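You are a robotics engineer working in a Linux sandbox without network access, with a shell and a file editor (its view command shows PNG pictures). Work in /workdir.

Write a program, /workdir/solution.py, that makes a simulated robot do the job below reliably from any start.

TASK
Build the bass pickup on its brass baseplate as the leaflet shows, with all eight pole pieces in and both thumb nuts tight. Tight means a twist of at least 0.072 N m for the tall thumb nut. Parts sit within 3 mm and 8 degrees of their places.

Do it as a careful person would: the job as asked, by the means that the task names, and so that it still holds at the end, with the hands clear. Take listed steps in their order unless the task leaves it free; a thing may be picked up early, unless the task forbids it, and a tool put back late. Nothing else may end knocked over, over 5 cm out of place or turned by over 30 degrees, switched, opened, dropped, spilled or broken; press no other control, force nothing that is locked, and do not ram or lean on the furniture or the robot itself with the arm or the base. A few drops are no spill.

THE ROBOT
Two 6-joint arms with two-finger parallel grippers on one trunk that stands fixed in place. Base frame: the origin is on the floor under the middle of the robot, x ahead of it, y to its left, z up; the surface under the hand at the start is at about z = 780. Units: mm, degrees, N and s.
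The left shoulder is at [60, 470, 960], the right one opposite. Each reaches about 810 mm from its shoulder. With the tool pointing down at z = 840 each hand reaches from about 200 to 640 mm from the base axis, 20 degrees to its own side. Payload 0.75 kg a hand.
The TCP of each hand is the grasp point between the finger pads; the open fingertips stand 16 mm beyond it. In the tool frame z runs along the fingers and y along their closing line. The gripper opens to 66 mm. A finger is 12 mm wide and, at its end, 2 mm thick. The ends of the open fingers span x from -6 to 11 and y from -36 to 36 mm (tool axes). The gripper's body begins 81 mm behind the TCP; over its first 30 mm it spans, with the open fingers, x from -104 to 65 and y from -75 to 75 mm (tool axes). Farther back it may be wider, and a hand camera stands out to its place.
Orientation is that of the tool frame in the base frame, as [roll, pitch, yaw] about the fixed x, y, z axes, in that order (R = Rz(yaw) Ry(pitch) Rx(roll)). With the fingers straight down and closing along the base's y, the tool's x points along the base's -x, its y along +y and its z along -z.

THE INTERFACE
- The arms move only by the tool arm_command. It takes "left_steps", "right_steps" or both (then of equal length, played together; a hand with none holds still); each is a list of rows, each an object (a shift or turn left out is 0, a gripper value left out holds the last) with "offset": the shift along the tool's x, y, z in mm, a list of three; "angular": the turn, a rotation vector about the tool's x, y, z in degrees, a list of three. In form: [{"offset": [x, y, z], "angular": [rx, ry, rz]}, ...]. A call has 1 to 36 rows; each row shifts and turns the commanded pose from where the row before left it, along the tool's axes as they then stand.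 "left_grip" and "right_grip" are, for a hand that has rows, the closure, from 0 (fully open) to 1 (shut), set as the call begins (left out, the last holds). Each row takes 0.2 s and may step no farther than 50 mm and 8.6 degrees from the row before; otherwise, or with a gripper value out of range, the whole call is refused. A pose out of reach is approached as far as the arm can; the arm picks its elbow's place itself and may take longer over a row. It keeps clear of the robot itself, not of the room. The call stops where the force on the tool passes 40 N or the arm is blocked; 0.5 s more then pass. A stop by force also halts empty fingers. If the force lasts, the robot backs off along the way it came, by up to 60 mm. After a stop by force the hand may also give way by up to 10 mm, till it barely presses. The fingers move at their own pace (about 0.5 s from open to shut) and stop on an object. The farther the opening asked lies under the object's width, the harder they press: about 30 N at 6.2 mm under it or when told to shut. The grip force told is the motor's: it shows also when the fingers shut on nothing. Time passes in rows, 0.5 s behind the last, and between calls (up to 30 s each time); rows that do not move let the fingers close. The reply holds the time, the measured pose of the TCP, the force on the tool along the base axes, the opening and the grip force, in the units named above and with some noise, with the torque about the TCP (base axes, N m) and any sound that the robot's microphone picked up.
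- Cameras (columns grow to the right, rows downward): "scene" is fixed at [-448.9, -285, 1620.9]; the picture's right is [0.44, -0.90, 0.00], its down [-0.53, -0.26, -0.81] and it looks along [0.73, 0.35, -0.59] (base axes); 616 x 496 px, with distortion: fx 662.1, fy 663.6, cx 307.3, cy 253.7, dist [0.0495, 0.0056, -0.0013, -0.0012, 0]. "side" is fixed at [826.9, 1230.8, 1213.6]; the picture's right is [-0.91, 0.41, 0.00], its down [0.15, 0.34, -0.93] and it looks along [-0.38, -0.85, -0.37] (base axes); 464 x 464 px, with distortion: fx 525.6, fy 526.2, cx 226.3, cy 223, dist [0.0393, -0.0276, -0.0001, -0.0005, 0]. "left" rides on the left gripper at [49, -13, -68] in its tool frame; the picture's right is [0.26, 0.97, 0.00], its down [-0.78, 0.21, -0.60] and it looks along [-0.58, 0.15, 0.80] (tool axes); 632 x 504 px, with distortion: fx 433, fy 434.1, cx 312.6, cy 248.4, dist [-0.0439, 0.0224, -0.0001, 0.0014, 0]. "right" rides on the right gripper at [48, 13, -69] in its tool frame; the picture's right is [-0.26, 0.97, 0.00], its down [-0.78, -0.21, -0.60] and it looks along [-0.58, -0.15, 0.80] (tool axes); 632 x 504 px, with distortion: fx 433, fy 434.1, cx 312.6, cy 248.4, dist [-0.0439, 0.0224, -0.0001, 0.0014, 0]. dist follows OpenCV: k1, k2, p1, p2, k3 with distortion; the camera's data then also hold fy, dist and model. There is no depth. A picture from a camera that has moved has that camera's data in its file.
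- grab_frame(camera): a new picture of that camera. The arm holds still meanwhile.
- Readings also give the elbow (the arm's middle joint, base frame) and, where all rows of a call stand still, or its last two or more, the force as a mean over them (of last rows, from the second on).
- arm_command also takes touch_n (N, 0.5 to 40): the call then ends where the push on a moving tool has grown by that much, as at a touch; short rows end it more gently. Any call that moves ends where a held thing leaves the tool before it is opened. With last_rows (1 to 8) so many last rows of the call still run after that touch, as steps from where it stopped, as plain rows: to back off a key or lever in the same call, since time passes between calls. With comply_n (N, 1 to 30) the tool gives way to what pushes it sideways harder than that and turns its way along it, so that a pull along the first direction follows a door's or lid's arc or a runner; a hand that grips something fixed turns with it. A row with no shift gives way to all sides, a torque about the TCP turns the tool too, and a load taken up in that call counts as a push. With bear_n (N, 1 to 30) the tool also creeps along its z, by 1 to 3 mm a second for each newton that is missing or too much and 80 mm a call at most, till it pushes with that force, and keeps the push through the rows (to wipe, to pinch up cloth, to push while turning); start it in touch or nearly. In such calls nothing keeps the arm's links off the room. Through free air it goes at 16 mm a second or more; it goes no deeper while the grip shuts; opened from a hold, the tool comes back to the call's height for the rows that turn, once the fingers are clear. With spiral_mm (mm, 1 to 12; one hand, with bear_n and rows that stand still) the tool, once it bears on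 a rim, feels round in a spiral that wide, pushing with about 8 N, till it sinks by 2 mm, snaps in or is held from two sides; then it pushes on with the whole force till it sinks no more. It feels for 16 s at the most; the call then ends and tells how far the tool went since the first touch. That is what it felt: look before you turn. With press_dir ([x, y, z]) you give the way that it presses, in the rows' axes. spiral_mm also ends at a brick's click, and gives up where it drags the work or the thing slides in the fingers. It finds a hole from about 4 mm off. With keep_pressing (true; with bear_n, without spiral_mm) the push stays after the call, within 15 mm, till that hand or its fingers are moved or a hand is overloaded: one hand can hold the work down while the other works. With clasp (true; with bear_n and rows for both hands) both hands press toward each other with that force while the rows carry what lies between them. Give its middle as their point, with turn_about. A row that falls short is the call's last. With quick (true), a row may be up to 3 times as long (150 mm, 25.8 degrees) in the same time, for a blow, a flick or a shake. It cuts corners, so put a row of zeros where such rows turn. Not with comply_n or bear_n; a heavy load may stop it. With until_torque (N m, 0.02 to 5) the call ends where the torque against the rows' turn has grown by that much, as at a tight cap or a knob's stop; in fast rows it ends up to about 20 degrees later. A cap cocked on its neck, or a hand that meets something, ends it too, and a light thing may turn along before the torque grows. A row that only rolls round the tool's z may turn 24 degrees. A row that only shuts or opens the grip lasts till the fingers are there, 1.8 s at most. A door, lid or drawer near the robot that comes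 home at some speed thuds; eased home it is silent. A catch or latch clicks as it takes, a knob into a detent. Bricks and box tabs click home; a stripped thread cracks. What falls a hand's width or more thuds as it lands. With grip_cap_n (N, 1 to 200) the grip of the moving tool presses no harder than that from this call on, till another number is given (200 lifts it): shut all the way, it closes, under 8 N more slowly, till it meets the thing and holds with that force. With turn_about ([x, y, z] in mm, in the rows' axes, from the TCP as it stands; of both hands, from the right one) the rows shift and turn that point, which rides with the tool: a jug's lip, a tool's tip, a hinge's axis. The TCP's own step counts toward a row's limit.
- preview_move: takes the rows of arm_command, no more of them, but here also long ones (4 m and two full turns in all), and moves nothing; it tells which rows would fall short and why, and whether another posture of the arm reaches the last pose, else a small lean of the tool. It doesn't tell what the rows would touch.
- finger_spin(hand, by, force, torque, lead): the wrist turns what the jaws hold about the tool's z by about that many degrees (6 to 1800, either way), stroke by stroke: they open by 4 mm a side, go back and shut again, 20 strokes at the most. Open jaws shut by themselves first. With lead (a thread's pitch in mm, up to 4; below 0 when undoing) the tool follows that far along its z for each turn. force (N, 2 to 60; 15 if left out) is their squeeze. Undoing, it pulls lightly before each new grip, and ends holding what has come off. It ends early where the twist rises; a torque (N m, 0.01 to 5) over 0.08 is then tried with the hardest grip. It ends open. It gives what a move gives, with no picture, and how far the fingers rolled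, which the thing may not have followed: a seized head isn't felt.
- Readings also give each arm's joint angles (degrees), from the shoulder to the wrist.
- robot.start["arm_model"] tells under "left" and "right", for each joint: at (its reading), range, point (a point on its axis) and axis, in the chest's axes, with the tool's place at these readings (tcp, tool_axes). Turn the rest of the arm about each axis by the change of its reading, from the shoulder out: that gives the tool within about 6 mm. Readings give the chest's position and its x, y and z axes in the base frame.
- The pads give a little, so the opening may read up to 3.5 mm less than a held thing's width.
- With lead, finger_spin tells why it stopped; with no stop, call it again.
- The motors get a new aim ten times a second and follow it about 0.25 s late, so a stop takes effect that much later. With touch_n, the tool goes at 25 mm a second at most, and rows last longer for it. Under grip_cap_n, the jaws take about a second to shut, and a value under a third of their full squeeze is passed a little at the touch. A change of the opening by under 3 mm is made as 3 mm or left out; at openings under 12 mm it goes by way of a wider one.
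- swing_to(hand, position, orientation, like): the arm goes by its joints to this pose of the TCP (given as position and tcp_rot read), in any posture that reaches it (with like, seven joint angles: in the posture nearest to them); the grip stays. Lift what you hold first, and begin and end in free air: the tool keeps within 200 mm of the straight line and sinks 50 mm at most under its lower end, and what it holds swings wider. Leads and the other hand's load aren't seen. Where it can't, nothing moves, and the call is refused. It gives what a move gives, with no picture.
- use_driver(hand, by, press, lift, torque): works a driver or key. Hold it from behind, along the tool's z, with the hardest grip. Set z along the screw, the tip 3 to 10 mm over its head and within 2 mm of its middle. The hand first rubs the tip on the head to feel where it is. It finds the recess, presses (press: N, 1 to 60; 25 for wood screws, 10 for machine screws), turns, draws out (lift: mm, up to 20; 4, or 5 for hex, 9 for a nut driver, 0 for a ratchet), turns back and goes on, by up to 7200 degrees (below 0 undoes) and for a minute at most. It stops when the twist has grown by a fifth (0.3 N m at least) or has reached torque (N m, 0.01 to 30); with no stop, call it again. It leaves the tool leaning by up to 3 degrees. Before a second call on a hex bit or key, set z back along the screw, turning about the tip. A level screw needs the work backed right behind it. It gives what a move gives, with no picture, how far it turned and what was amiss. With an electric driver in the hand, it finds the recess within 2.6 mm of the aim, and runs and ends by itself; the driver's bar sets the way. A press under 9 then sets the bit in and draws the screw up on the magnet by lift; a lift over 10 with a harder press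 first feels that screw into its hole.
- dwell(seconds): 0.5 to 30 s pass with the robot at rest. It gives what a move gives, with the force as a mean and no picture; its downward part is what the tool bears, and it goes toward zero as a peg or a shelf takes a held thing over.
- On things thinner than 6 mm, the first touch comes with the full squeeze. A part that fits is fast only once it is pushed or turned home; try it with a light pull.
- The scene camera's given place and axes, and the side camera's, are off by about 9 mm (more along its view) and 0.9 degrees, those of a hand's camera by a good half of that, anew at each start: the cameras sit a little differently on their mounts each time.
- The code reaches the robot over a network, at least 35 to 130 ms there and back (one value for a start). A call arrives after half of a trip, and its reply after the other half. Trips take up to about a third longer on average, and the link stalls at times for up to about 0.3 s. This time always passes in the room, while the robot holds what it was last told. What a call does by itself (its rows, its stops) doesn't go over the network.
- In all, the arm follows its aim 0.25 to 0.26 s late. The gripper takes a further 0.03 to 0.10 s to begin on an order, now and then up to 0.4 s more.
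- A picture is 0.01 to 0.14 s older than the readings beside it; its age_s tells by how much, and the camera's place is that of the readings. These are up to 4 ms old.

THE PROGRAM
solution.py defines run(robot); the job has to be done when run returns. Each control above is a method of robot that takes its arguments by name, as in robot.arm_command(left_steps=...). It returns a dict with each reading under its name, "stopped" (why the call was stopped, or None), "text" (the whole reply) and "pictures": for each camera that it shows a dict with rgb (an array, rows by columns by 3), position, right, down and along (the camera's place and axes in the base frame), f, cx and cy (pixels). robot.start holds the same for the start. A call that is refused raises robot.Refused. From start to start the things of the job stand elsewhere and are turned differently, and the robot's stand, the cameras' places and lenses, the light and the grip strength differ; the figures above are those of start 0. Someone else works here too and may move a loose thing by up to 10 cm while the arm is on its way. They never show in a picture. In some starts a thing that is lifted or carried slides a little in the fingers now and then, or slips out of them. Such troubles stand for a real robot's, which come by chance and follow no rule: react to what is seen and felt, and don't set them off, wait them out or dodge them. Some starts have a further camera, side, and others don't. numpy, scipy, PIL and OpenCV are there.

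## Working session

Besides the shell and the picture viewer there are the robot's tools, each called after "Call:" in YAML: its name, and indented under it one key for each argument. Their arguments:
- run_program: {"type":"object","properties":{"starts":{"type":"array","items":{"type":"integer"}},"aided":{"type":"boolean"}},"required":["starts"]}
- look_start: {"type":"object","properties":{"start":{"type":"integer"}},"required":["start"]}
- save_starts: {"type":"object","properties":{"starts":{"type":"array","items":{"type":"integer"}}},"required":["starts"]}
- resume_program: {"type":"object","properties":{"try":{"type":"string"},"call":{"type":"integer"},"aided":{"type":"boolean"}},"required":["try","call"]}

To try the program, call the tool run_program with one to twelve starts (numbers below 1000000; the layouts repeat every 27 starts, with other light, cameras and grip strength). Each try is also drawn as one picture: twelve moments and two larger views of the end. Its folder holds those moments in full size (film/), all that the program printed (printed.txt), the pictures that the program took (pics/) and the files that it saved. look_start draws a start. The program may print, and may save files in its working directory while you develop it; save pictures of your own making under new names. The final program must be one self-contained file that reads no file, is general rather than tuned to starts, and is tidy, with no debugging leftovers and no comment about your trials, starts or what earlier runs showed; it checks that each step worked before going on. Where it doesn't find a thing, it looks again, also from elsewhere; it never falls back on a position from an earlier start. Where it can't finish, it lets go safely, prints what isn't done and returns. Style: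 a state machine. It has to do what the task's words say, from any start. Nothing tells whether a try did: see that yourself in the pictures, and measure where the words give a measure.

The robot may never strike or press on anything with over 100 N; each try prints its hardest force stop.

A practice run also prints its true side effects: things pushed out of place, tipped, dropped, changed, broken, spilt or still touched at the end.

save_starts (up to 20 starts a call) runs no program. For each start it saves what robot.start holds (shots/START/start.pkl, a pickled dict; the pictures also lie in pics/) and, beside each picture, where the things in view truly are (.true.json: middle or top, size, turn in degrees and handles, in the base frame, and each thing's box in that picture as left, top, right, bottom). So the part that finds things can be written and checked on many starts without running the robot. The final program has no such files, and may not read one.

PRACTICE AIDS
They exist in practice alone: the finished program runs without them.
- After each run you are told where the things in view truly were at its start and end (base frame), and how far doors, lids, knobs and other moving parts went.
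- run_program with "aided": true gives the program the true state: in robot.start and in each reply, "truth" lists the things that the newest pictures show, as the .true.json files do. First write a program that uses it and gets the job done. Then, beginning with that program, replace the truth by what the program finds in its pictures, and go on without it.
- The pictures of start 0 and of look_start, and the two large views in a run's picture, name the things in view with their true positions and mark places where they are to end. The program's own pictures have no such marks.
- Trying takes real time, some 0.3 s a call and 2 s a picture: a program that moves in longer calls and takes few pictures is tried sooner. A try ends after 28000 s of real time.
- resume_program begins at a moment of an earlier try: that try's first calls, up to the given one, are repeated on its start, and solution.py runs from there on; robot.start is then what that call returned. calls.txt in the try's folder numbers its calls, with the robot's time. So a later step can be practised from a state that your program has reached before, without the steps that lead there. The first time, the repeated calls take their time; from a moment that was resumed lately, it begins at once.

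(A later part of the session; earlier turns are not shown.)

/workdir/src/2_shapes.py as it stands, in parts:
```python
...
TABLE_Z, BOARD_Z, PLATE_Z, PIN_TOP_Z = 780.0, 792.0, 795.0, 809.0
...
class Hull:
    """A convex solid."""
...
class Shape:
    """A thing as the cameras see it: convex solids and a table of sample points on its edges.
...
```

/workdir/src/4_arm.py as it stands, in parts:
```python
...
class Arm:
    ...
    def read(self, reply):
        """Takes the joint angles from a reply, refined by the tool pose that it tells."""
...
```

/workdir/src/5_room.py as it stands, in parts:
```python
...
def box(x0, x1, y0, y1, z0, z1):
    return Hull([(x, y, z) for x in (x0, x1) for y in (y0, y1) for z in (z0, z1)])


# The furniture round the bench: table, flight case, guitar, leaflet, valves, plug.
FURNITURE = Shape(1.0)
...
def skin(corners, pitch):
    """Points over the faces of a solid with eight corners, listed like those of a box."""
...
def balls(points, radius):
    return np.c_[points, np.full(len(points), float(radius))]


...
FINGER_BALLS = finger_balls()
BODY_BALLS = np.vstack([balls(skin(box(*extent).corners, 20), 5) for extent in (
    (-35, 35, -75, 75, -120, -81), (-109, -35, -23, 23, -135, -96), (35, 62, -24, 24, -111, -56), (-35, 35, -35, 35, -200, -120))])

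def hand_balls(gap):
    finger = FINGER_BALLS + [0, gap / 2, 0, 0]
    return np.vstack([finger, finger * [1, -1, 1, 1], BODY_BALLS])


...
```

View /workdir/v/a.png

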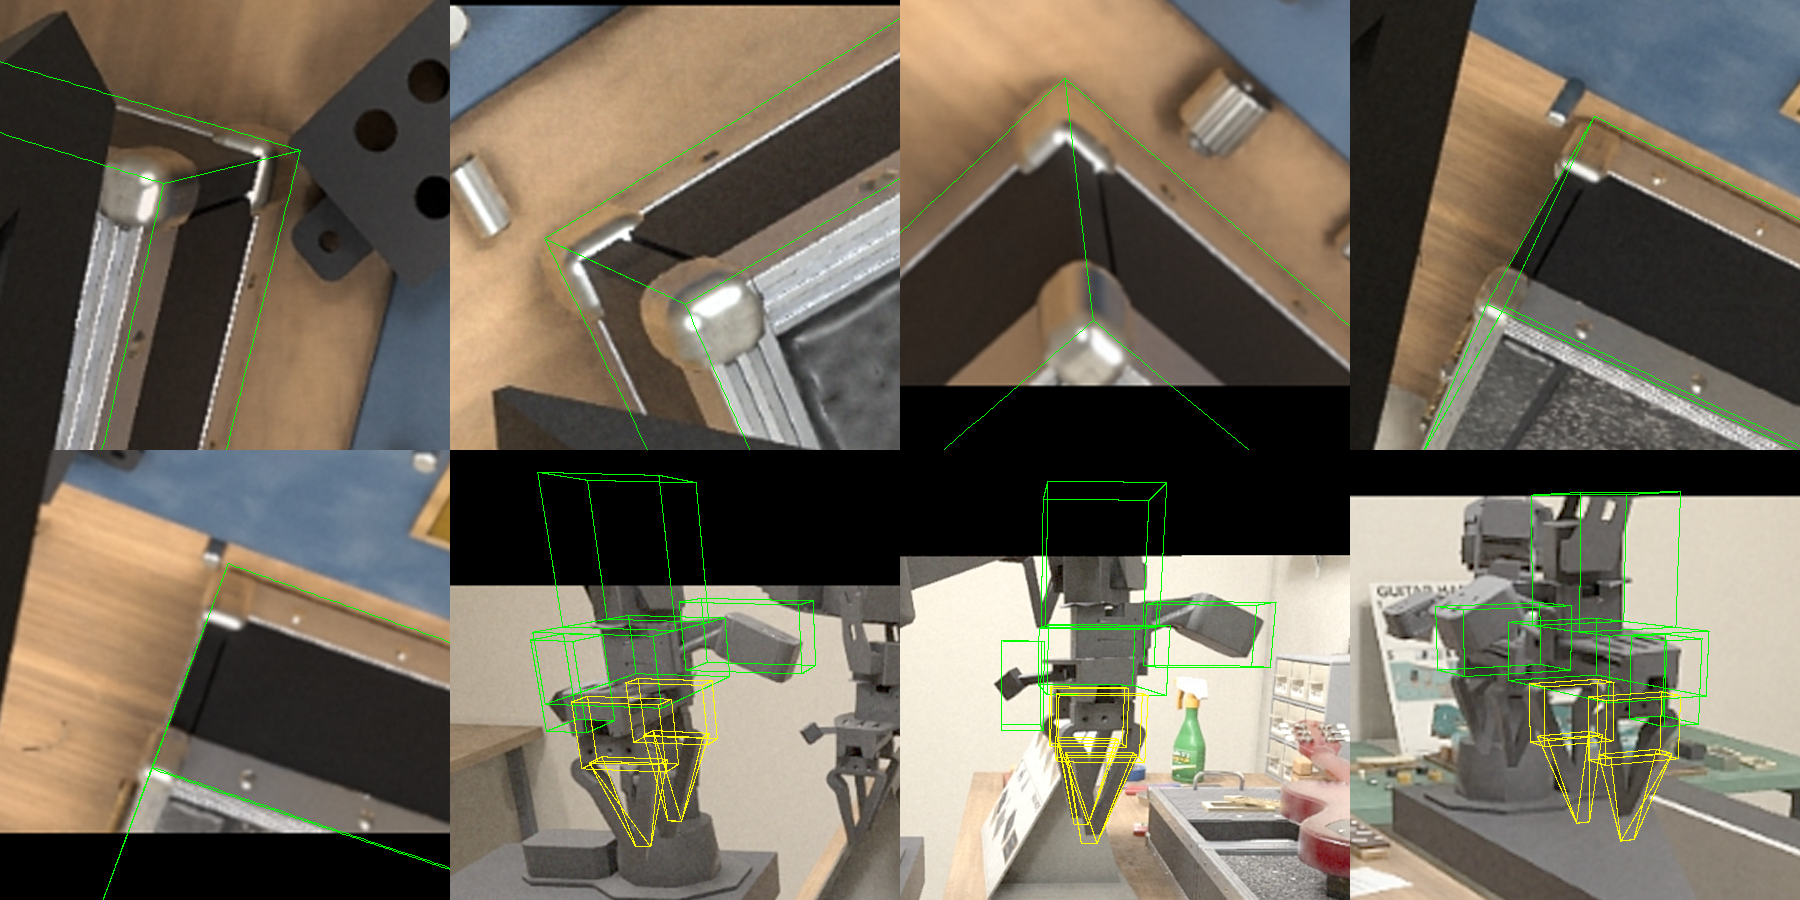

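```bash
cd /workdir && python - <<'EOF'
p='src/5_room.py'; s=open(p).read()
old=s[s.index("# The furniture round"):s.index("ZONE =")]
new='''def wedge(side, y0, y1):
    return Hull([(x, y, z) for x, z in side for y in (y0, y1)])


# The furniture round the bench: table, flight case, guitar, leaflet and its stand, valves, plug.
FURNITURE = Shape(1.0)
FURNITURE.hulls = [
    box(-180, 700, -900, 900, 700, TABLE_Z), box(127.5, 700, -149, 900, 700, 877.5), box(165, 700, -75, 900, 700, 938),
    wedge([(-142, 780), (-12, 1055), (62, 1055), (-100, 780)], 299, 800), wedge([(-100, 780), (40, 1020), (90, 780)], 360, 800),
    box(125, 180, -400, -345, 700, 872), box(136, 220, -275, -220, 700, 795)]
'''
s=s.replace(old,new)
old=s[s.index("BODY_BALLS ="):s.index("def hand_balls")]
new='''BODY_BALLS = np.vstack([balls(skin(box(*extent).corners, pitch), radius) for extent, pitch, radius in (
    ((-23, 23, -75, 75, -120, -81), 14, 3), ((-104, -40, -23, 23, -140, -97), 14, 3),
    ((23, 64, -24, 24, -90, -59), 14, 3), ((-24, 24, -32, 32, -200, -120), 24, 6))])


'''
s=s.replace(old,new); open(p,'w').write(s)
EOF
export OPENBLAS_NUM_THREADS=1; (timeout 570 python dev/p1.py $(seq 0 2 26) > /tmp/a.txt &  timeout 570 python dev/p1.py $(seq 1 2 25) > /tmp/b.txt; wait); cat /tmp/a.txt /tmp/b.txt | sort -n | sed 's/array//g; s/  */ /g; s/ [mp][LR][0-9]*\/[0-9]*\b//g'
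```

```text
0 20 37s cL16/16 cL8/8 pR~0/0 FAIL:cover[(([ 88., -152., 804.]), ([0., 0., 1.]))] tL~0/0 tL~47/44 tL0/0 tR~34/34 tL~40/50 tL0/0
1 18 5s FAIL:coil[(([-80., 70., 798.]), ([0., 0., 1.])), (([111., 152., 791.]), ([-1. , -0.1, 0. ]))] FAIL:pole piece[(([ 109., -156., 785.]), ([-0.1, 1. , 0. ]))] VR18/8 tR~21/18 tR~47/44 tR0/0 tL~0/10 tR~47/44 tL0/0
2 17 22s cL0/0 cL0/0! FAIL:cover[(([ 82., -204., 804.]), ([0., 0., 1.]))] tL~35/56 tL0/0 tR~41/50 tL0/0
3 17 14s cL24/24 FAIL:coil[(([ 71., 234., 798.]), ([0., 0., 1.]))] FAIL:pole piece[(([101., -53., 785.]), ([ 0.1, -1. , 0. ])), (([112., 130., 785.]), ([0., 1., 0.]))] VR0/0 tL~34/56 tL12/12 tR~20/10 tR~35/56 tR0/0
4 19 19s cL0/0 FAIL:coil[(([ 92., 165., 798.]), ([0.3, 0. , 0.9]))] VR23/32 tR~0/0 tR~40/50 tL0/0 tL~35/35 tL~47/44 tL0/0
5 18 36s cL16/16 cL16/16 VL24/24 tL~40/50 tL0/0 tR~38/53 tL~47/44 tL0/0
6 18 20s cR0/0 cL~16/16 cR8/8 FAIL:cover[(([ 96., -121., 802.]), ([0.3, 0. , 0.9]))] tR~41/50 tR0/0 tR~41/50 tR12/12
7 17 25s cL8/8! FAIL:coil[(([-93., 264., 798.]), ([0., 0., 1.]))]! VR32/32 tL~41/50 tL0/0 tL~41/50 tL0/0
8 17 21s cL8/8 cL8/8 VR0/0 tR~20/0 tR~47/44 tR0/0 FAIL:thumb nut[(([119., -59., 789.]), ([ 0.6, -0.8, 0. ]))]
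9 19 23s cL24/24 cL~0/0 cR24/24 pR~0/0 pR~0/0 VR24/16 tR~41/50 tR6/6 FAIL:thumb nut[(([ 99., 105., 797.]), ([ 0.8, -0.1, -0.6]))]
10 18 25s cL0/0 cL8/8 FAIL:pole piece[(([ 95., -153., 790.]), ([0., 0., 1.]))] FAIL:cover[(([ 35., -266., 804.]), ([0., 0., 1.]))] tR~35/56 tL0/0 tL~20/0 tL~40/50 tL12/12
11 18 17s cL8/8 cL8/8 VR26/16 tL~34/56 tL6/6 tL~20/0 tL~46/44 tR6/6
12 17 21s cL8/8 cL8/8!! VR24/24 tL~46/44 tR6/6 tR~41/50 tL0/0
13 18 15s cL8/8 cR16/16 VR10/0 tR~35/56 tR0/0 tR~10/0 tR~47/44 tR12/12
14 18 27s cL0/0 cL16/16 pR~20/20 FAIL:pole piece[(([101., -11., 785.]), ([-0., -1., 0.]))] VL24/24 tL0/0 tL~0/0 tL~47/44 tL0/0
15 18 21s cL0/0 cL16/16 FAIL:pole piece[(([ 101., -247., 785.]), ([ 0.1, -1. , 0. ])), (([101., -90., 785.]), ([-0.1, -1. , 0. ]))] VL16/16 tL~10/0 tL~47/44 tL0/0 tL~21/18 tL~47/44 tL0/0
16 18 28s cL0/0 cL24/24 pR~0/0 FAIL:pole piece[(([103., 92., 785.]), ([0., 1., 0.]))] VR16/24 tR~46/44 tR6/6 tR~40/50 tL12/12
17 21 25s cL16/16 FAIL:coil[(([ 93., 190., 798.]), ([0.4, 0. , 0.9]))] pR~10/0 pR~10/0! VR25/16 tR~0/0 tR~47/44 tR0/0 tL~0/0 tL~46/44 tL0/0
18 21 30s cL0/0 cL0/0 pR~20/20 pR~0/10! pR~0/10! VL24/24 tL~34/56 tL0/0 tL~0/0 tL~47/44 tL0/0
19 19 20s cL0/0 FAIL:coil[(([ 94., 196., 797.]), ([0.4, 0. , 0.9]))] pR~0/0 FAIL:pole piece[(([102., -40., 785.]), ([-0.1, 1. , 0. ]))] VR8/8 tL~41/50 tR0/0 tR~21/18 tR~40/50 tL0/0
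20 18 26s cL0/0 FAIL:coil[(([100., 106., 794.]), ([0.4, 0. , 0.9]))]! pL~0/0 FAIL:pole piece[(([ 100., -151., 785.]), ([0., 1., 0.]))] VL24/24 tL~0/0 tL~47/44 tL0/0 FAIL:thumb nut[(([-145., -22., 789.]), ([-0.8, 0.6, 0. ]))]
21 18 13s cL8/8 FAIL:coil[(([-37., 249., 798.]), ([0., 0., 1.]))] pR~0/0 VR16/16 tR~34/56 tR6/6 tL~47/44 tL0/0
22 17 10s cL24/24 FAIL:coil[(([ 78., 255., 798.]), ([0., 0., 1.]))] VR16/16 tR~41/50 tR6/6 tL~46/44 tL12/12
23 18 9s cL24/24 FAIL:coil[(([-88., 257., 798.]), ([0., 0., 1.]))] FAIL:pole piece[(([103., 98., 785.]), ([0.1, 1. , 0. ]))] VR16/16 tL~46/44 tL12/12 tR~0/0 tR~47/44 tR6/6
24 18 15s cL24/24 FAIL:coil[(([ 59., 258., 798.]), ([0., 0., 1.]))] pL~10/0 VR0/0 tR~41/50 tR0/0 tR~41/50 tR12/12
25 19 18s cL0/0 cL16/16 FAIL:pole piece[(([ 95., -12., 790.]), ([0., 0., 1.]))] VR24/32 tR~10/0 tR~52/38 tR12/12 tL~0/0 tL~41/50 tL0/0
26 18 14s cL0/0 FAIL:coil[(([102., 141., 786.]), ([0., 0., 1.]))] VR~25/32 VL0/0 tL~41/50 tL0/0 tR~41/50 tL6/6
```

```bash
cd /workdir; ls; wc -l src/*.py dev/*.py
```

```text
__pycache__
build.sh
dev
mont.py
pics
runs
shots
solution.py
src
start0
tab.py
v
    82 src/1_geom.py
   242 src/2_shapes.py
   224 src/3_vision.py
   274 src/4_arm.py
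   146 src/5_room.py
   272 src/6_parts.py
   135 src/7_plan.py
    54 src/8_job.py
    11 dev/a1.py
    20 dev/a10.py
    51 dev/a11.py
    18 dev/a12.py
     9 dev/a13.py
    16 dev/a14.py
    11 dev/a2.py
    40 dev/a3.py
     8 dev/a4.py
    43 dev/a5.py
     7 dev/a6.py
    29 dev/a7.py
    13 dev/a8.py
    13 dev/a9.py
     9 dev/d1.py
    27 dev/d2.py
    12 dev/d3.py
    21 dev/d4.py
    36 dev/dbg.py
    67 dev/e1.py
    22 dev/f1.py
    28 dev/f2.py
    19 dev/f3.py
    29 dev/k0.py
    25 dev/load.py
    32 dev/p1.py
    11 dev/t1.py
     8 dev/truth.py
   127 dev/v0.py
    17 dev/x1.py
    13 dev/x2.py
  2221 total
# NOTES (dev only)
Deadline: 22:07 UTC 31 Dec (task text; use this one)
```

```bash
cd /workdir; cat src/1_geom.py src/2_shapes.py src/3_vision.py
```

```text
"""Builds the bass pickup: two magnets, two coils, eight pole pieces, the cover, two thumb nuts.

All planning is done in the bench frame: the base frame shifted sideways so that its z axis
goes through the middle of the baseplate. Each arm is calibrated against the work board with
its hand camera, the parts are found by fitting their outlines to the pictures, and a state
machine fetches and fits them one by one, checking each step. Units: mm, degrees, N and s.
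"""
import copy

import cv2
import numpy as np
from scipy.spatial import ConvexHull
from scipy.spatial.transform import Rotation


class Setback(Exception):
    """A step did not work; the state machine decides how to go on."""


# ---------------------------------------------------------------- geometry

X, Y, Z = np.eye(3)


def turn(axis, degrees):
    """Rotation matrices about a unit axis."""
    a = np.radians(np.asarray(degrees, float))[..., None, None]
    k = np.cross(np.eye(3), axis)
    return np.eye(3) + np.sin(a) * k + (1 - np.cos(a)) * (k @ k)


def pose(rotation=np.eye(3), position=(0, 0, 0)):
    """Homogeneous 4 x 4 poses."""
    rotation, position = np.asarray(rotation, float), np.asarray(position, float)
    T = np.zeros(np.broadcast_shapes(rotation.shape[:-2], position.shape[:-1]) + (4, 4))
    T[..., :3, :3], T[..., :3, 3], T[..., 3, 3] = rotation, position, 1
    return T


def shift(x=0.0, y=0.0, z=0.0):
    return pose(position=(x, y, z))


def inverse(T):
    return np.linalg.inv(T)


def carry(T, points):
    """Points (n x 3) taken through one pose or through many."""
    return points @ np.swapaxes(T[..., :3, :3], -1, -2) + T[..., None, :3, 3]


def nudge(T, step):
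    """T shifted by step[:3] and turned about its own origin by step[3:], in the outer axes."""
    return pose(Rotation.from_rotvec(step[3:], degrees=True).as_matrix() @ T[..., :3, :3], T[..., :3, 3] + step[:3])


def difference(A, B):
    """The step that nudges A to B."""
    rotation = B[..., :3, :3] @ np.swapaxes(A[..., :3, :3], -1, -2)
    return np.concatenate([B[..., :3, 3] - A[..., :3, 3], Rotation.from_matrix(rotation).as_rotvec(degrees=True)], -1)


def unit(v):
    return v / (np.linalg.norm(v, axis=-1, keepdims=True) + 1e-12)


def angle(a, b):
    return np.degrees(np.arccos(np.clip((unit(a) * unit(b)).sum(-1), -1, 1)))


def aligning(a, b):
    """The shortest rotation that takes direction a to direction b."""
    return turn(unit(np.cross(a, b)), angle(a, b))


def spread(T, shifts, turns):
    """Information matrix of a pose from its standard deviations along and about the axes of T."""
    axes = np.kron(np.eye(2), T[:3, :3])
    sigma = np.concatenate([np.broadcast_to(shifts, 3), np.broadcast_to(turns, 3)])
    return axes @ np.diag(1.0 / sigma ** 2) @ axes.T


# ---------------------------------------------------------------- shapes

TABLE_Z, BOARD_Z, PLATE_Z, PIN_TOP_Z = 780.0, 792.0, 795.0, 809.0
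BOARD = (-130.0, 90.0, -270.0, 270.0)
FRAME = (-31.95, 31.95, -81.55, 81.55)
BLOCK = (-108.0, -27.0, -262.0, -120.0)
ROWS = (-11.5, 11.5)
HOLES = (-28.5, -9.5, 9.5, 28.5)
PIN_Y, STUD_Y = 39.5, 64.0
MAGNET_H, COIL_H, POLE_H, COVER_H, EAR_H, NUT_H = 7.0, 13.0, 20.0, 23.5, 3.0, 22.0
POLE_R, NUT_R, COLLAR_R, COLLAR_H = 4.75, 9.0, 5.0, 4.0

# Tones: how the colour changes from the inside of an edge to its outside.
ANY, DARKER, LIGHTER = (0, 0, 0), (-0.4, -0.4, -0.2), (0.4, 0.4, 0.2)
OFF_WOOD, ONTO_WOOD, OFF_BLUE = (-1, 0, 0), (1, 0, 0), (0.7, 0, -0.3)


def rounded(x0, x1, y0, y1, r=0.0):
    """Corners of a rectangle with rounded corners, anticlockwise."""
    if not r:
        return np.array([(x1, y1), (x0, y1), (x0, y0), (x1, y0)], float)
    arcs = np.radians(90 * np.arange(4)[:, None] + np.linspace(0, 90, 6 if r > 4 else 3))
    return (rounded(x0 + r, x1 - r, y0 + r, y1 - r)[:, None] + r * np.stack([np.cos(arcs), np.sin(arcs)], -1)).reshape(-1, 2)


def circle(r, x=0.0, y=0.0, n=24):
    """Corners of a polygon whose sides touch the circle."""
    a = 2 * np.pi * np.arange(n) / n
    return np.array([x, y]) + r / np.cos(np.pi / n) * np.c_[np.cos(a), np.sin(a)]


def inside(region, points, grown=0.0):
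    """Which points lie over a rectangle (x0, x1, y0, y1)."""
    return ((points[..., :2] > np.array(region[0:4:2]) - grown) & (points[..., :2] < np.array(region[1:4:2]) + grown)).all(-1)


def at_height(outline, z):
    return np.c_[outline, np.full(len(outline), float(z))]


class Hull:
    """A convex solid."""

    def __init__(self, corners, grown=0.0):
        self.corners = np.asarray(corners, float)
        self.planes = np.unique(ConvexHull(self.corners).equations.round(4), axis=0) - [0, 0, 0, grown]
        self.low, self.high = self.corners.min(0) - grown, self.corners.max(0) + grown

    def distance(self, points):
        return (points @ self.planes[:, :3].T + self.planes[:, 3]).max(-1)

    def hides(self, eye, points, margin):
        """Which points the solid, grown by margin, hides from the eye."""
        start = eye[..., None, :] @ self.planes[:, :3].T + self.planes[:, 3] - margin
        rate = (points - eye[..., None, :]) @ self.planes[:, :3].T
        crossing = -start / np.where(np.abs(rate) < 1e-9, 1e-9, rate)
        enter = np.where(rate <= -1e-9, crossing, 0).max(-1, initial=0)
        leave = np.where(rate > -1e-9, crossing, 1).min(-1, initial=1)
        return enter < leave


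class Shape:
    """A thing as the cameras see it: convex solids and a table of sample points on its edges.

    A sample lies between two faces. It shows when either face is turned to the eye or, for a
    contour, when just one is. Samples that are not 'exact' are never used to measure a pose.
    Bright steel also has patches (point, normal, area), which mirror either the room or the bench.
    """

    def __init__(self, pitch):
        self.pitch, self.hulls, self.table, self.patches = pitch, [], np.zeros((0, 18)), np.zeros((0, 7))

    def edge(self, a, b, face, side, tone=ANY, contour=False, exact=True):
        a, b = np.array(a, float), np.array(b, float)
        length = np.linalg.norm(b - a)
        n = max(1, round(length / self.pitch))
        points = a + np.outer((np.arange(n) + 0.5) / n, b - a)
        rest = np.r_[unit(b - a), face, side, tone, length / n, contour, exact]
        self.table = np.vstack([self.table, np.c_[points, np.tile(rest, (n, 1))]])

    def rim(self, outline, z, up, **style):
        """The edge round a level face, which looks up (1) or down (-1)."""
        corners = at_height(outline, z)
        for a, b in zip(corners, np.roll(corners, -1, 0)):
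            self.edge(a, b, up * Z, unit(np.cross(b - a, Z)), **style)

    def hole(self, r, x, y, z, up, tone=DARKER, exact=True):
        corners = at_height(circle(r, x, y, 16 if r > 3 else 8), z)
        for a, b in zip(corners, np.roll(corners, -1, 0)):
            self.edge(a, b, up * Z, up * Z + 1e-3 * unit(np.cross(Z, b - a)), tone, exact=exact)

    def solid(self, outline, z0, z1):
        self.hulls.append(Hull(np.vstack([at_height(outline, z0), at_height(outline, z1)])))

    def walls(self, outline, z0, z1, exact=True):
        """The upright contours of a prism."""
        corners = at_height(outline, 0)
        normals = unit(np.cross(np.roll(corners, -1, 0) - corners, Z))
        for corner, before, after in zip(corners, np.roll(normals, 1, 0), normals):
            self.edge(corner + z0 * Z, corner + z1 * Z, before, after, contour=True, exact=exact)

    def prism(self, outline, z0, z1, exact=True):
        self.solid(outline, z0, z1)
        self.rim(outline, z1, 1, exact=exact)
        self.rim(outline, z0, -1, exact=exact)
        self.walls(outline, z0, z1, exact)

    def steel(self, rings):
        """Patches on a turned part. Each ring is (r0, z0, r1, z1), listed from bottom to top."""
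        for r0, z0, r1, z1 in rings:
            area = np.pi * (r0 + r1) * np.hypot(r1 - r0, z1 - z0)
            k = np.arange(round(area / self.pitch ** 2 / 2))
            part, out = ((k + 0.5) / len(k))[:, None], turn(Z, 137.5 * k) @ X
            points = out * np.sqrt(r0 ** 2 + part * (r1 ** 2 - r0 ** 2)) + Z * (z0 + part * (z1 - z0))
            self.patches = np.vstack([self.patches, np.c_[points, unit(out * (z1 - z0) - Z * (r1 - r0)), np.full(len(k), area / len(k))]])

    def showing(self, rows, eye):
        """Which of these rows of the table an eye (or each of many) in the shape's frame sees."""
        sight = eye[..., None, :] - rows[:, :3]
        first, second = (sight * rows[:, 6:9]).sum(-1) > 0, (sight * rows[:, 9:12]).sum(-1) > 0
        shown = np.where(rows[:, 16] > 0, first != second, first | second)
        for hull in self.hulls:
            shown &= ~hull.hides(eye, rows[:, :3], -0.25)
        return shown

    @property
    def corners(self):
        return np.vstack([hull.corners for hull in self.hulls])


def bench_shape():
    s = Shape(3.0)
    s.solid(rounded(*FRAME), BOARD_Z, PLATE_Z)
    s.rim(rounded(*FRAME), 796, 1, tone=OFF_WOOD)
    s.solid(rounded(*BLOCK), BOARD_Z, 799)
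    s.rim(rounded(*BLOCK), 799, 1, tone=OFF_WOOD)
    for x in (-90, -45):
        for y in (-140, -174, -208, -242):
            s.hole(5.1, x, y, 799, 1, OFF_WOOD)
            s.hole(5.1, x, y, BOARD_Z, 1, exact=False)
    for y in (165, 205):
        s.solid(rounded(-115, -40, y - 4, y + 4), BOARD_Z, 798)
        s.rim(rounded(-115, -40, y - 4, y + 4), 798, 1, tone=OFF_WOOD)
        s.rim(rounded(-115, -40, y - 4, y + 4), BOARD_Z, -1, exact=False)
    s.rim(rounded(*FRAME), BOARD_Z, -1, exact=False)
    s.rim(rounded(*BLOCK), BOARD_Z, -1, exact=False)
    s.rim(rounded(-27.3, 27.3, -75.4, 75.4), 795.5, 1, exact=False)
    for x in (-19.2, -3.9, 3.9, 19.2):
        s.prism(rounded(x - 0.75, x + 0.75, -30, 30), PLATE_Z, PLATE_Z + 2, exact=False)
    for sign in (-1, 1):
        s.prism(circle(2.5, 0, sign * STUD_Y, 8), PLATE_Z, PIN_TOP_Z, exact=False)
        for x in ROWS:
            s.prism(circle(1.5, x, sign * PIN_Y, 6), PLATE_Z, PIN_TOP_Z, exact=False)
    s.pitch = 4.0
    s.solid(rounded(*BOARD), TABLE_Z, BOARD_Z)
    s.rim(rounded(*BOARD), BOARD_Z, 1, tone=OFF_BLUE, contour=True)
    s.rim(rounded(*BOARD), TABLE_Z + 1, -1, tone=OFF_BLUE, contour=True)
    s.rim(rounded(*BOARD), BOARD_Z, 1, exact=False)
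    return s


def magnet_shape():
    s = Shape(2.0)
    s.prism(rounded(-37, 37, -6, 6), 0, MAGNET_H)
    return s


def coil_shape():
    s = Shape(2.5)
    flange = rounded(-46, 46, -11, 11, 9)
    s.solid(rounded(-44, 44, -9.5, 9.5, 8), 0, COIL_H)
    for face, inner, up in ((COIL_H, COIL_H - 1.5, 1), (0, 1.5, -1)):
        s.solid(flange, face, inner)
        s.rim(flange, face, up)
        s.rim(flange, inner, -up, exact=False)
        for x in HOLES:
            s.hole(5.05, x, 0, face, up)
        for x in (-PIN_Y, PIN_Y):
            s.hole(1.8, x, 0, face, up)
    return s


def pole_shape():
    s = Shape(1.5)
    s.prism(circle(POLE_R), 0.7, POLE_H - 0.7)
    s.solid(circle(POLE_R - 0.7, n=12), 0, POLE_H)
    s.rim(circle(POLE_R - 0.7, n=16), POLE_H, 1)
    s.rim(circle(POLE_R - 0.7, n=16), 0, -1)
    s.steel([(0, 0, POLE_R - 0.5, 0), (POLE_R, 0.5, POLE_R, POLE_H - 0.5), (POLE_R - 0.5, POLE_H, 0, POLE_H)])
    return s


def cover_shape():
    s = Shape(3.0)
    s.prism(rounded(-49.7, 49.7, -26, 26, 3), 0, COVER_H)
    s.prism(rounded(-73, 73, -9, 9, 4), 0, EAR_H)
    for x in HOLES:
        for y in ROWS:
            s.hole(5.4, x, y, COVER_H, 1, ANY)
    for x in (-STUD_Y, STUD_Y):
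        s.hole(2.7, x, 0, EAR_H, 1, ANY)
    return s


def nut_shape():
    s = Shape(1.8)
    s.prism(circle(NUT_R), COLLAR_H, NUT_H)
    s.prism(circle(COLLAR_R), 0, COLLAR_H)
    s.hole(2.8, 0, 0, NUT_H, 1, ANY)
    s.hole(2.8, 0, 0, 0, -1, ANY)
    s.steel([(2.8, 0, COLLAR_R, 0), (COLLAR_R, 0, COLLAR_R, COLLAR_H), (COLLAR_R, COLLAR_H, NUT_R, COLLAR_H),
             (NUT_R, COLLAR_H, NUT_R, NUT_H), (NUT_R, NUT_H, 2.8, NUT_H)])
    return s


BENCH = bench_shape()

# A finger, for one on the tool's +y side with the jaws shut: the four corners of its tip and of
# its root (near and far from the camera, inner and outer), and the block that carries it.
PINCH, TIP_WIDTH, FULL_GAP = np.array([3.6, 0.0, 16.0]), 10.4, 66.0
FINGER = np.array([(8.77, 0, 16), (8.77, 0.4, 16), (-1.6, 0, 16), (-1.6, 0.4, 16),
                   (21.1, 5.4, -44), (21.1, 25.6, -44), (-22.1, 5.4, -44), (-22.1, 22, -44)])
KNUCKLE = np.array([(x, y, z) for x in (-27, 27) for y in (0, 24) for z in (-40, -80)], float)


def finger_hulls(gap):
    return [Hull((corners + [0, gap / 2, 0]) * [1, side, 1]) for corners in (FINGER, KNUCKLE) for side in (-1, 1)]


def finger_shape(gap):
    """The edges of both fingers that stand against the background in the hand camera."""
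    s = Shape(1.0)
    for side in (-1, 1):
        c = (FINGER + [0, gap / 2, 0]) * [1, side, 1]
        for a, b, out in ((c[0], c[2], Z), (c[1], (c[1] + c[5]) / 2, X + side * Y), (c[2], (c[2] + c[6]) / 2, -X - side * Y)):
            s.edge(a + unit(b - a), b - unit(b - a), X - Z, X - Z + 1e-3 * out, LIGHTER)
    return s


OPEN_FINGERS = finger_hulls(FULL_GAP)


# ---------------------------------------------------------------- pictures

BINS = 12


class Trace:
    """Edge samples as one picture shows them: points, pixels, and normals that point outward."""

    def __init__(self, points, pixels, normals, tones, lengths):
        self.points, self.pixels, self.normals, self.tones, self.lengths = points, pixels, normals, tones, lengths

    def __len__(self):
        return len(self.points)

    def bins(self, count=BINS, period=np.pi):
        return np.round(np.arctan2(self.normals[:, 1], self.normals[:, 0]) * count / period).astype(int) % count


class View:
    """A picture, the pose T of its camera, and the fingers in front of it."""

    def __init__(self, picture):
        self.rgb = np.asarray(picture["rgb"])[..., :3]
        self.focal = np.array([picture["f"], picture.get("fy", picture["f"])])
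        self.centre = np.array([picture["cx"], picture["cy"]])
        self.lens = np.array(picture.get("dist", np.zeros(5)), float)
        axes = np.array([picture[name] for name in ("right", "down", "along")]).T
        self.T = pose(Rotation.from_matrix(axes).as_matrix(), picture["position"])
        self.image = cv2.GaussianBlur(self.rgb.astype(np.float32), (0, 0), 0.6)
        self.fingers, self.mount = [], np.eye(4)

    @property
    def eye(self):
        return self.T[:3, 3]

    def depth(self, points):
        return (points - self.eye) @ self.T[:3, 2]

    def project(self, points):
        q = (points - self.eye) @ self.T[:3, :3]
        x, y = (np.clip(q[..., k] / np.maximum(q[..., 2], 1e-3), -1.5, 1.5) for k in (0, 1))
        k1, k2, p1, p2, k3 = self.lens
        r = x * x + y * y
        gain = 1 + r * (k1 + r * (k2 + r * k3))
        bent = [x * gain + 2 * p1 * x * y + p2 * (r + 2 * x * x), y * gain + p1 * (r + 2 * y * y) + 2 * p2 * x * y]
        return np.stack(bent, -1) * self.focal + self.centre

    def within(self, pixels, border=4):
        return ((pixels > border) & (pixels < np.array(self.rgb.shape[1::-1]) - 1 - border)).all(-1)

    def sees(self, points, others=(), margin=0.7):
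        """Which points are in the picture and hidden neither by a finger nor by the (shape, pose) pairs."""
        seen = self.within(self.project(points)) & (self.depth(points) > 10)
        tool = self.T @ inverse(self.mount)
        for hulls, T, grown in [(self.fingers, tool, margin)] + [(s.hulls, T, -0.3) for s, T in others]:
            back = inverse(T)
            eye, local = carry(back, self.eye[None])[0], carry(back, points)
            for hull in hulls:
                seen[seen] = ~hull.hides(eye, local[seen], grown)
        return seen

    def trace(self, shape, T, others=(), exact=True, margin=0.7):
        rows = shape.table[shape.table[:, 17] >= exact]
        rows = rows[self.sees(carry(T, rows[:, :3]), others, margin)]
        rows = rows[shape.showing(rows, carry(inverse(T), self.eye[None])[0])]
        points = carry(T, rows[:, :3])
        pixels = self.project(points)
        along = unit(self.project(points + 0.1 * rows[:, 3:6] @ T[:3, :3].T) - pixels)
        side = rows[:, 9:12] - rows[:, 6:9] * (rows[:, 9:12] * rows[:, 6:9]).sum(1, keepdims=True) / \
            (rows[:, 6:9] ** 2).sum(1, keepdims=True)
        outward = self.project(points + 0.1 * unit(side) @ T[:3, :3].T) - pixels
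        normals = along[:, ::-1] * [-1, 1]
        normals *= np.where((normals * outward).sum(1) < 0, -1, 1)[:, None]
        return Trace(points, pixels, normals, rows[:, 12:15], rows[:, 15])

    def nearest_edges(self, trace, reach):
        """For each sample, how far along its normal the picture has an edge (nan: none within reach)."""
        steps = np.arange(-reach - 1, reach + 1.1, 0.5)
        profile = 0
        for aside in (-1, 0, 1):
            start = trace.pixels + aside * trace.normals[:, ::-1] * [-1, 1]
            grid = (start[:, None] + steps[:, None] * trace.normals[:, None]).astype(np.float32)
            profile = profile + cv2.remap(self.image, grid[..., 0], grid[..., 1], cv2.INTER_CUBIC,
                                          borderMode=cv2.BORDER_REPLICATE) / 3
        slope = profile[:, 2:] - profile[:, :-2]
        power = np.where(trace.tones.any(1)[:, None], (slope * trace.tones[:, None]).sum(2), np.sqrt((slope ** 2).mean(2)))
        before, here, after, steps = power[:, :-2], power[:, 1:-1], power[:, 2:], steps[2:-2]
        merit = np.where((here >= before) & (here > after) & (here > 3), np.sqrt(np.abs(here)) * np.exp(-(steps / reach) ** 2), 0)
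        best = (np.arange(len(merit)), merit.argmax(1))
        bend = np.minimum(before[best] - 2 * here[best] + after[best], -1e-6)
        return np.where(merit[best] > 0, steps[best[1]] + 0.25 * (before[best] - after[best]) / bend, np.nan)

    def leverage(self, trace, pivot):
        """Pixels along each normal for a step of the thing: mm along and degrees about the axes."""
        slope = np.stack([((self.project(trace.points + 0.01 * e) - trace.pixels) * trace.normals).sum(1) for e in (X, Y, Z)], 1) * 100
        return np.c_[slope, np.radians(np.cross(trace.points - pivot, slope))]

    def thin_edges(self):
        """For each pixel on an edge the bin of the edge's direction, and -1 elsewhere."""
        level = 16 * np.sqrt(cv2.GaussianBlur(self.image, (0, 0), 0.6) + 8)
        gx, gy = cv2.Scharr(level, -1, 1, 0) / 32, cv2.Scharr(level, -1, 0, 1) / 32
        direction = 0.5 * np.arctan2(2 * (gx * gy).mean(2), (gx * gx - gy * gy).mean(2))
        size = np.sqrt((gx * gx + gy * gy).mean(2))
        v, u = np.indices(size.shape, np.float32)
        peak = size > 1.8 + 2.5 * np.percentile(size, 30)
        for sign in (-1, 1):
            peak &= size >= cv2.remap(size, u + sign * np.cos(direction), v + sign * np.sin(direction), cv2.INTER_LINEAR)
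        return np.where(peak, np.round(direction * BINS / np.pi) % BINS, -1).astype(np.int8)

    def silhouette(self, hulls, T, grown):
        """The pixels that solids at a pose cover, grown by so many pixels."""
        mask = np.zeros(self.rgb.shape[:2], np.uint8)
        for hull in hulls:
            corners = carry(T, hull.corners)
            corners = np.linspace(corners, corners[np.argmax(self.depth(corners))], 8).reshape(-1, 3)
            corners = corners[self.depth(corners) > 10]
            if len(corners) > 2:
                cv2.fillConvexPoly(mask, cv2.convexHull(np.round(self.project(corners)).astype(np.int32)), 1)
        return cv2.dilate(mask, np.ones((2 * grown + 1,) * 2)) > 0


class Fit:
    """A measured pose, what the pictures tell about it, and how many samples met an edge."""

    def __init__(self, T, information, seen, met):
        self.T, self.information, self.seen, self.met = T, information, seen, met
        self.share = met / max(seen, 1)
        self.merit = met - 0.5 * seen


def fit_pose(views, shape, T, prior, reaches, others=(), expected=None, pivot=None, margin=0.7):
    """Moves a shape until its edges lie on those of the pictures.

    prior is the information about the step from the expected pose, taken about the pivot.
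    """
    expected = T if expected is None else expected
    handle = np.eye(4) if pivot is None else inverse(expected) @ shift(*pivot)
    for reach in reaches:
        levers, misses, seen = [np.zeros((0, 6))], [np.zeros(0)], 0
        for view in views:
            trace = view.trace(shape, T, others, margin=margin)
            if len(trace):
                miss = view.nearest_edges(trace, reach)
                found = np.isfinite(miss)
                levers.append(view.leverage(trace, (T @ handle)[:3, 3])[found])
                misses.append(miss[found])
                seen += len(trace)
        levers, misses = np.vstack(levers), np.concatenate(misses)
        pull, step, noise = prior @ difference(T @ handle, expected @ handle), np.zeros(6), max(reach / 3, 0.6)
        for scale in (2.0, 1.0, 0.7, 0.7):
            weights = 1 / (1 + ((misses - levers @ step) / (scale * noise)) ** 2) / noise ** 2
            information = levers.T @ (levers * weights[:, None])
            step = np.linalg.solve(information + prior, levers.T @ (weights * misses) + pull)
        T = nudge(T @ handle, step) @ inverse(handle)
    return Fit(T, information, seen, int((np.abs(misses - levers @ step) < 1.0).sum()))


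def bench_guesses(view, span):
    """Poses of the bench that bring its outline onto the borders between blue and wood."""
    image, trace = view.image, view.trace(BENCH, np.eye(4))
    if len(trace) < 30:
        return []
    warmth = cv2.GaussianBlur(np.clip(warm(image) / 0.06, -1, 1), (0, 0), 1.5)[::2, ::2]
    gx, gy = cv2.Sobel(warmth, -1, 1, 0), cv2.Sobel(warmth, -1, 0, 1)
    size, pad = np.hypot(gx, gy) + 1e-6, span // 2 + 40
    votes = [np.maximum((gx * np.cos(a) + gy * np.sin(a)) / size, 0) ** 8 * np.minimum(size / 2.5, 1)
             for a in np.arange(24, dtype=np.float32) * np.pi / 12]
    votes = [np.pad(cv2.GaussianBlur(cv2.dilate(v, np.ones((3, 3))), (0, 0), 1), pad) for v in votes]
    bins = (trace.bins(24, 2 * np.pi) + np.where(trace.tones[:, 0] < 0, 12, 0)) % 24
    middle, matches = trace.pixels.mean(0), []
    for roll in (-6, -3, 0, 3, 6):
        for scale in (0.9, 0.95, 1, 1.05, 1.1):
            pixels = (trace.pixels - middle) @ turn(Z, roll)[:2, :2].T * scale + middle
            total = np.zeros((span + 1, span + 1), np.float32)
            for (u, v), b in zip(np.round(pixels / 2).astype(int) + pad - span // 2, bins):
                total += votes[b][v:v + span + 1, u:u + span + 1]
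            best = np.unravel_index(total.argmax(), total.shape)
            matches.append((total[best], pixels + 2 * (np.array(best[::-1]) - span // 2)))
    guesses = []
    for _, pixels in sorted(matches, key=lambda m: -m[0])[:6]:
        T = shift(*view.eye)
        for _ in range(3):
            points = carry(T @ shift(*-view.eye), trace.points)
            now = view.project(points)
            levers = np.vstack([view.leverage(Trace(points, now, np.tile(n, (len(now), 1)), None, None), T[:3, 3]) for n in np.eye(2)])
            damping = spread(T, 12.0, 4.0) * 500
            pull = damping @ difference(T, shift(*view.eye))
            T = nudge(T, np.linalg.solve(levers.T @ levers + damping, levers.T @ (pixels - now).T.ravel() + pull))
        guesses.append(T @ shift(*-view.eye))
    return guesses


def warm(image):
    """Below zero on the blue board, above it on wood and brass."""
    return (image[..., 0] - image[..., 2]) / (image.sum(-1) + 20)


def find_bench(views):
    """Roughly where the baseplate is in the base frame, from the pattern of blue and wood."""
    cell, reach = 5, np.array([150, 300])
    plane = np.stack(np.meshgrid(*[np.arange(-r, r + 1, cell) for r in reach], indexing="ij"), -1)
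    pattern = np.where(inside(BOARD, plane) & ~inside(FRAME, plane) & ~inside(BLOCK, plane), -1, 1).astype(np.float32)
    used = (plane[..., 0] < 115).astype(np.float32)
    corner = np.array([240, -340]) - reach
    x, y = np.meshgrid(np.arange(corner[0], 800, cell), np.arange(corner[1], 760, cell), indexing="ij")
    points, total = np.stack([x, y, np.full(x.shape, BOARD_Z)], -1), 0
    for view in views:
        pixels = view.project(points).astype(np.float32)
        colour = cv2.remap(cv2.GaussianBlur(view.image, (0, 0), 1), pixels[..., 0], pixels[..., 1], cv2.INTER_LINEAR)
        valid = (view.within(pixels) & (view.depth(points) > 50) & (colour.max(-1) > 60)).astype(np.float32)
        value = np.clip(warm(colour), -0.15, 0.25) * valid

        def summed(a, b):
            return cv2.matchTemplate(a, b, cv2.TM_CCORR)

        n = summed(valid, used) + 1
        mean_value, mean_pattern = summed(value, used) / n, summed(valid, pattern * used) / n
        joint = summed(value, pattern * used) / n - mean_value * mean_pattern
        variances = np.maximum(summed(value ** 2, used) / n - mean_value ** 2, 1e-3) * np.maximum(1 - mean_pattern ** 2, 0.3)
        total = total + cv2.GaussianBlur(np.maximum(joint, 0) ** 2 / variances * np.sqrt(n / used.sum()), (0, 0), 2)
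    best = np.unravel_index(total.argmax(), total.shape)
    return np.r_[corner + reach + cell * np.array(best), 0.0], total[best]
```

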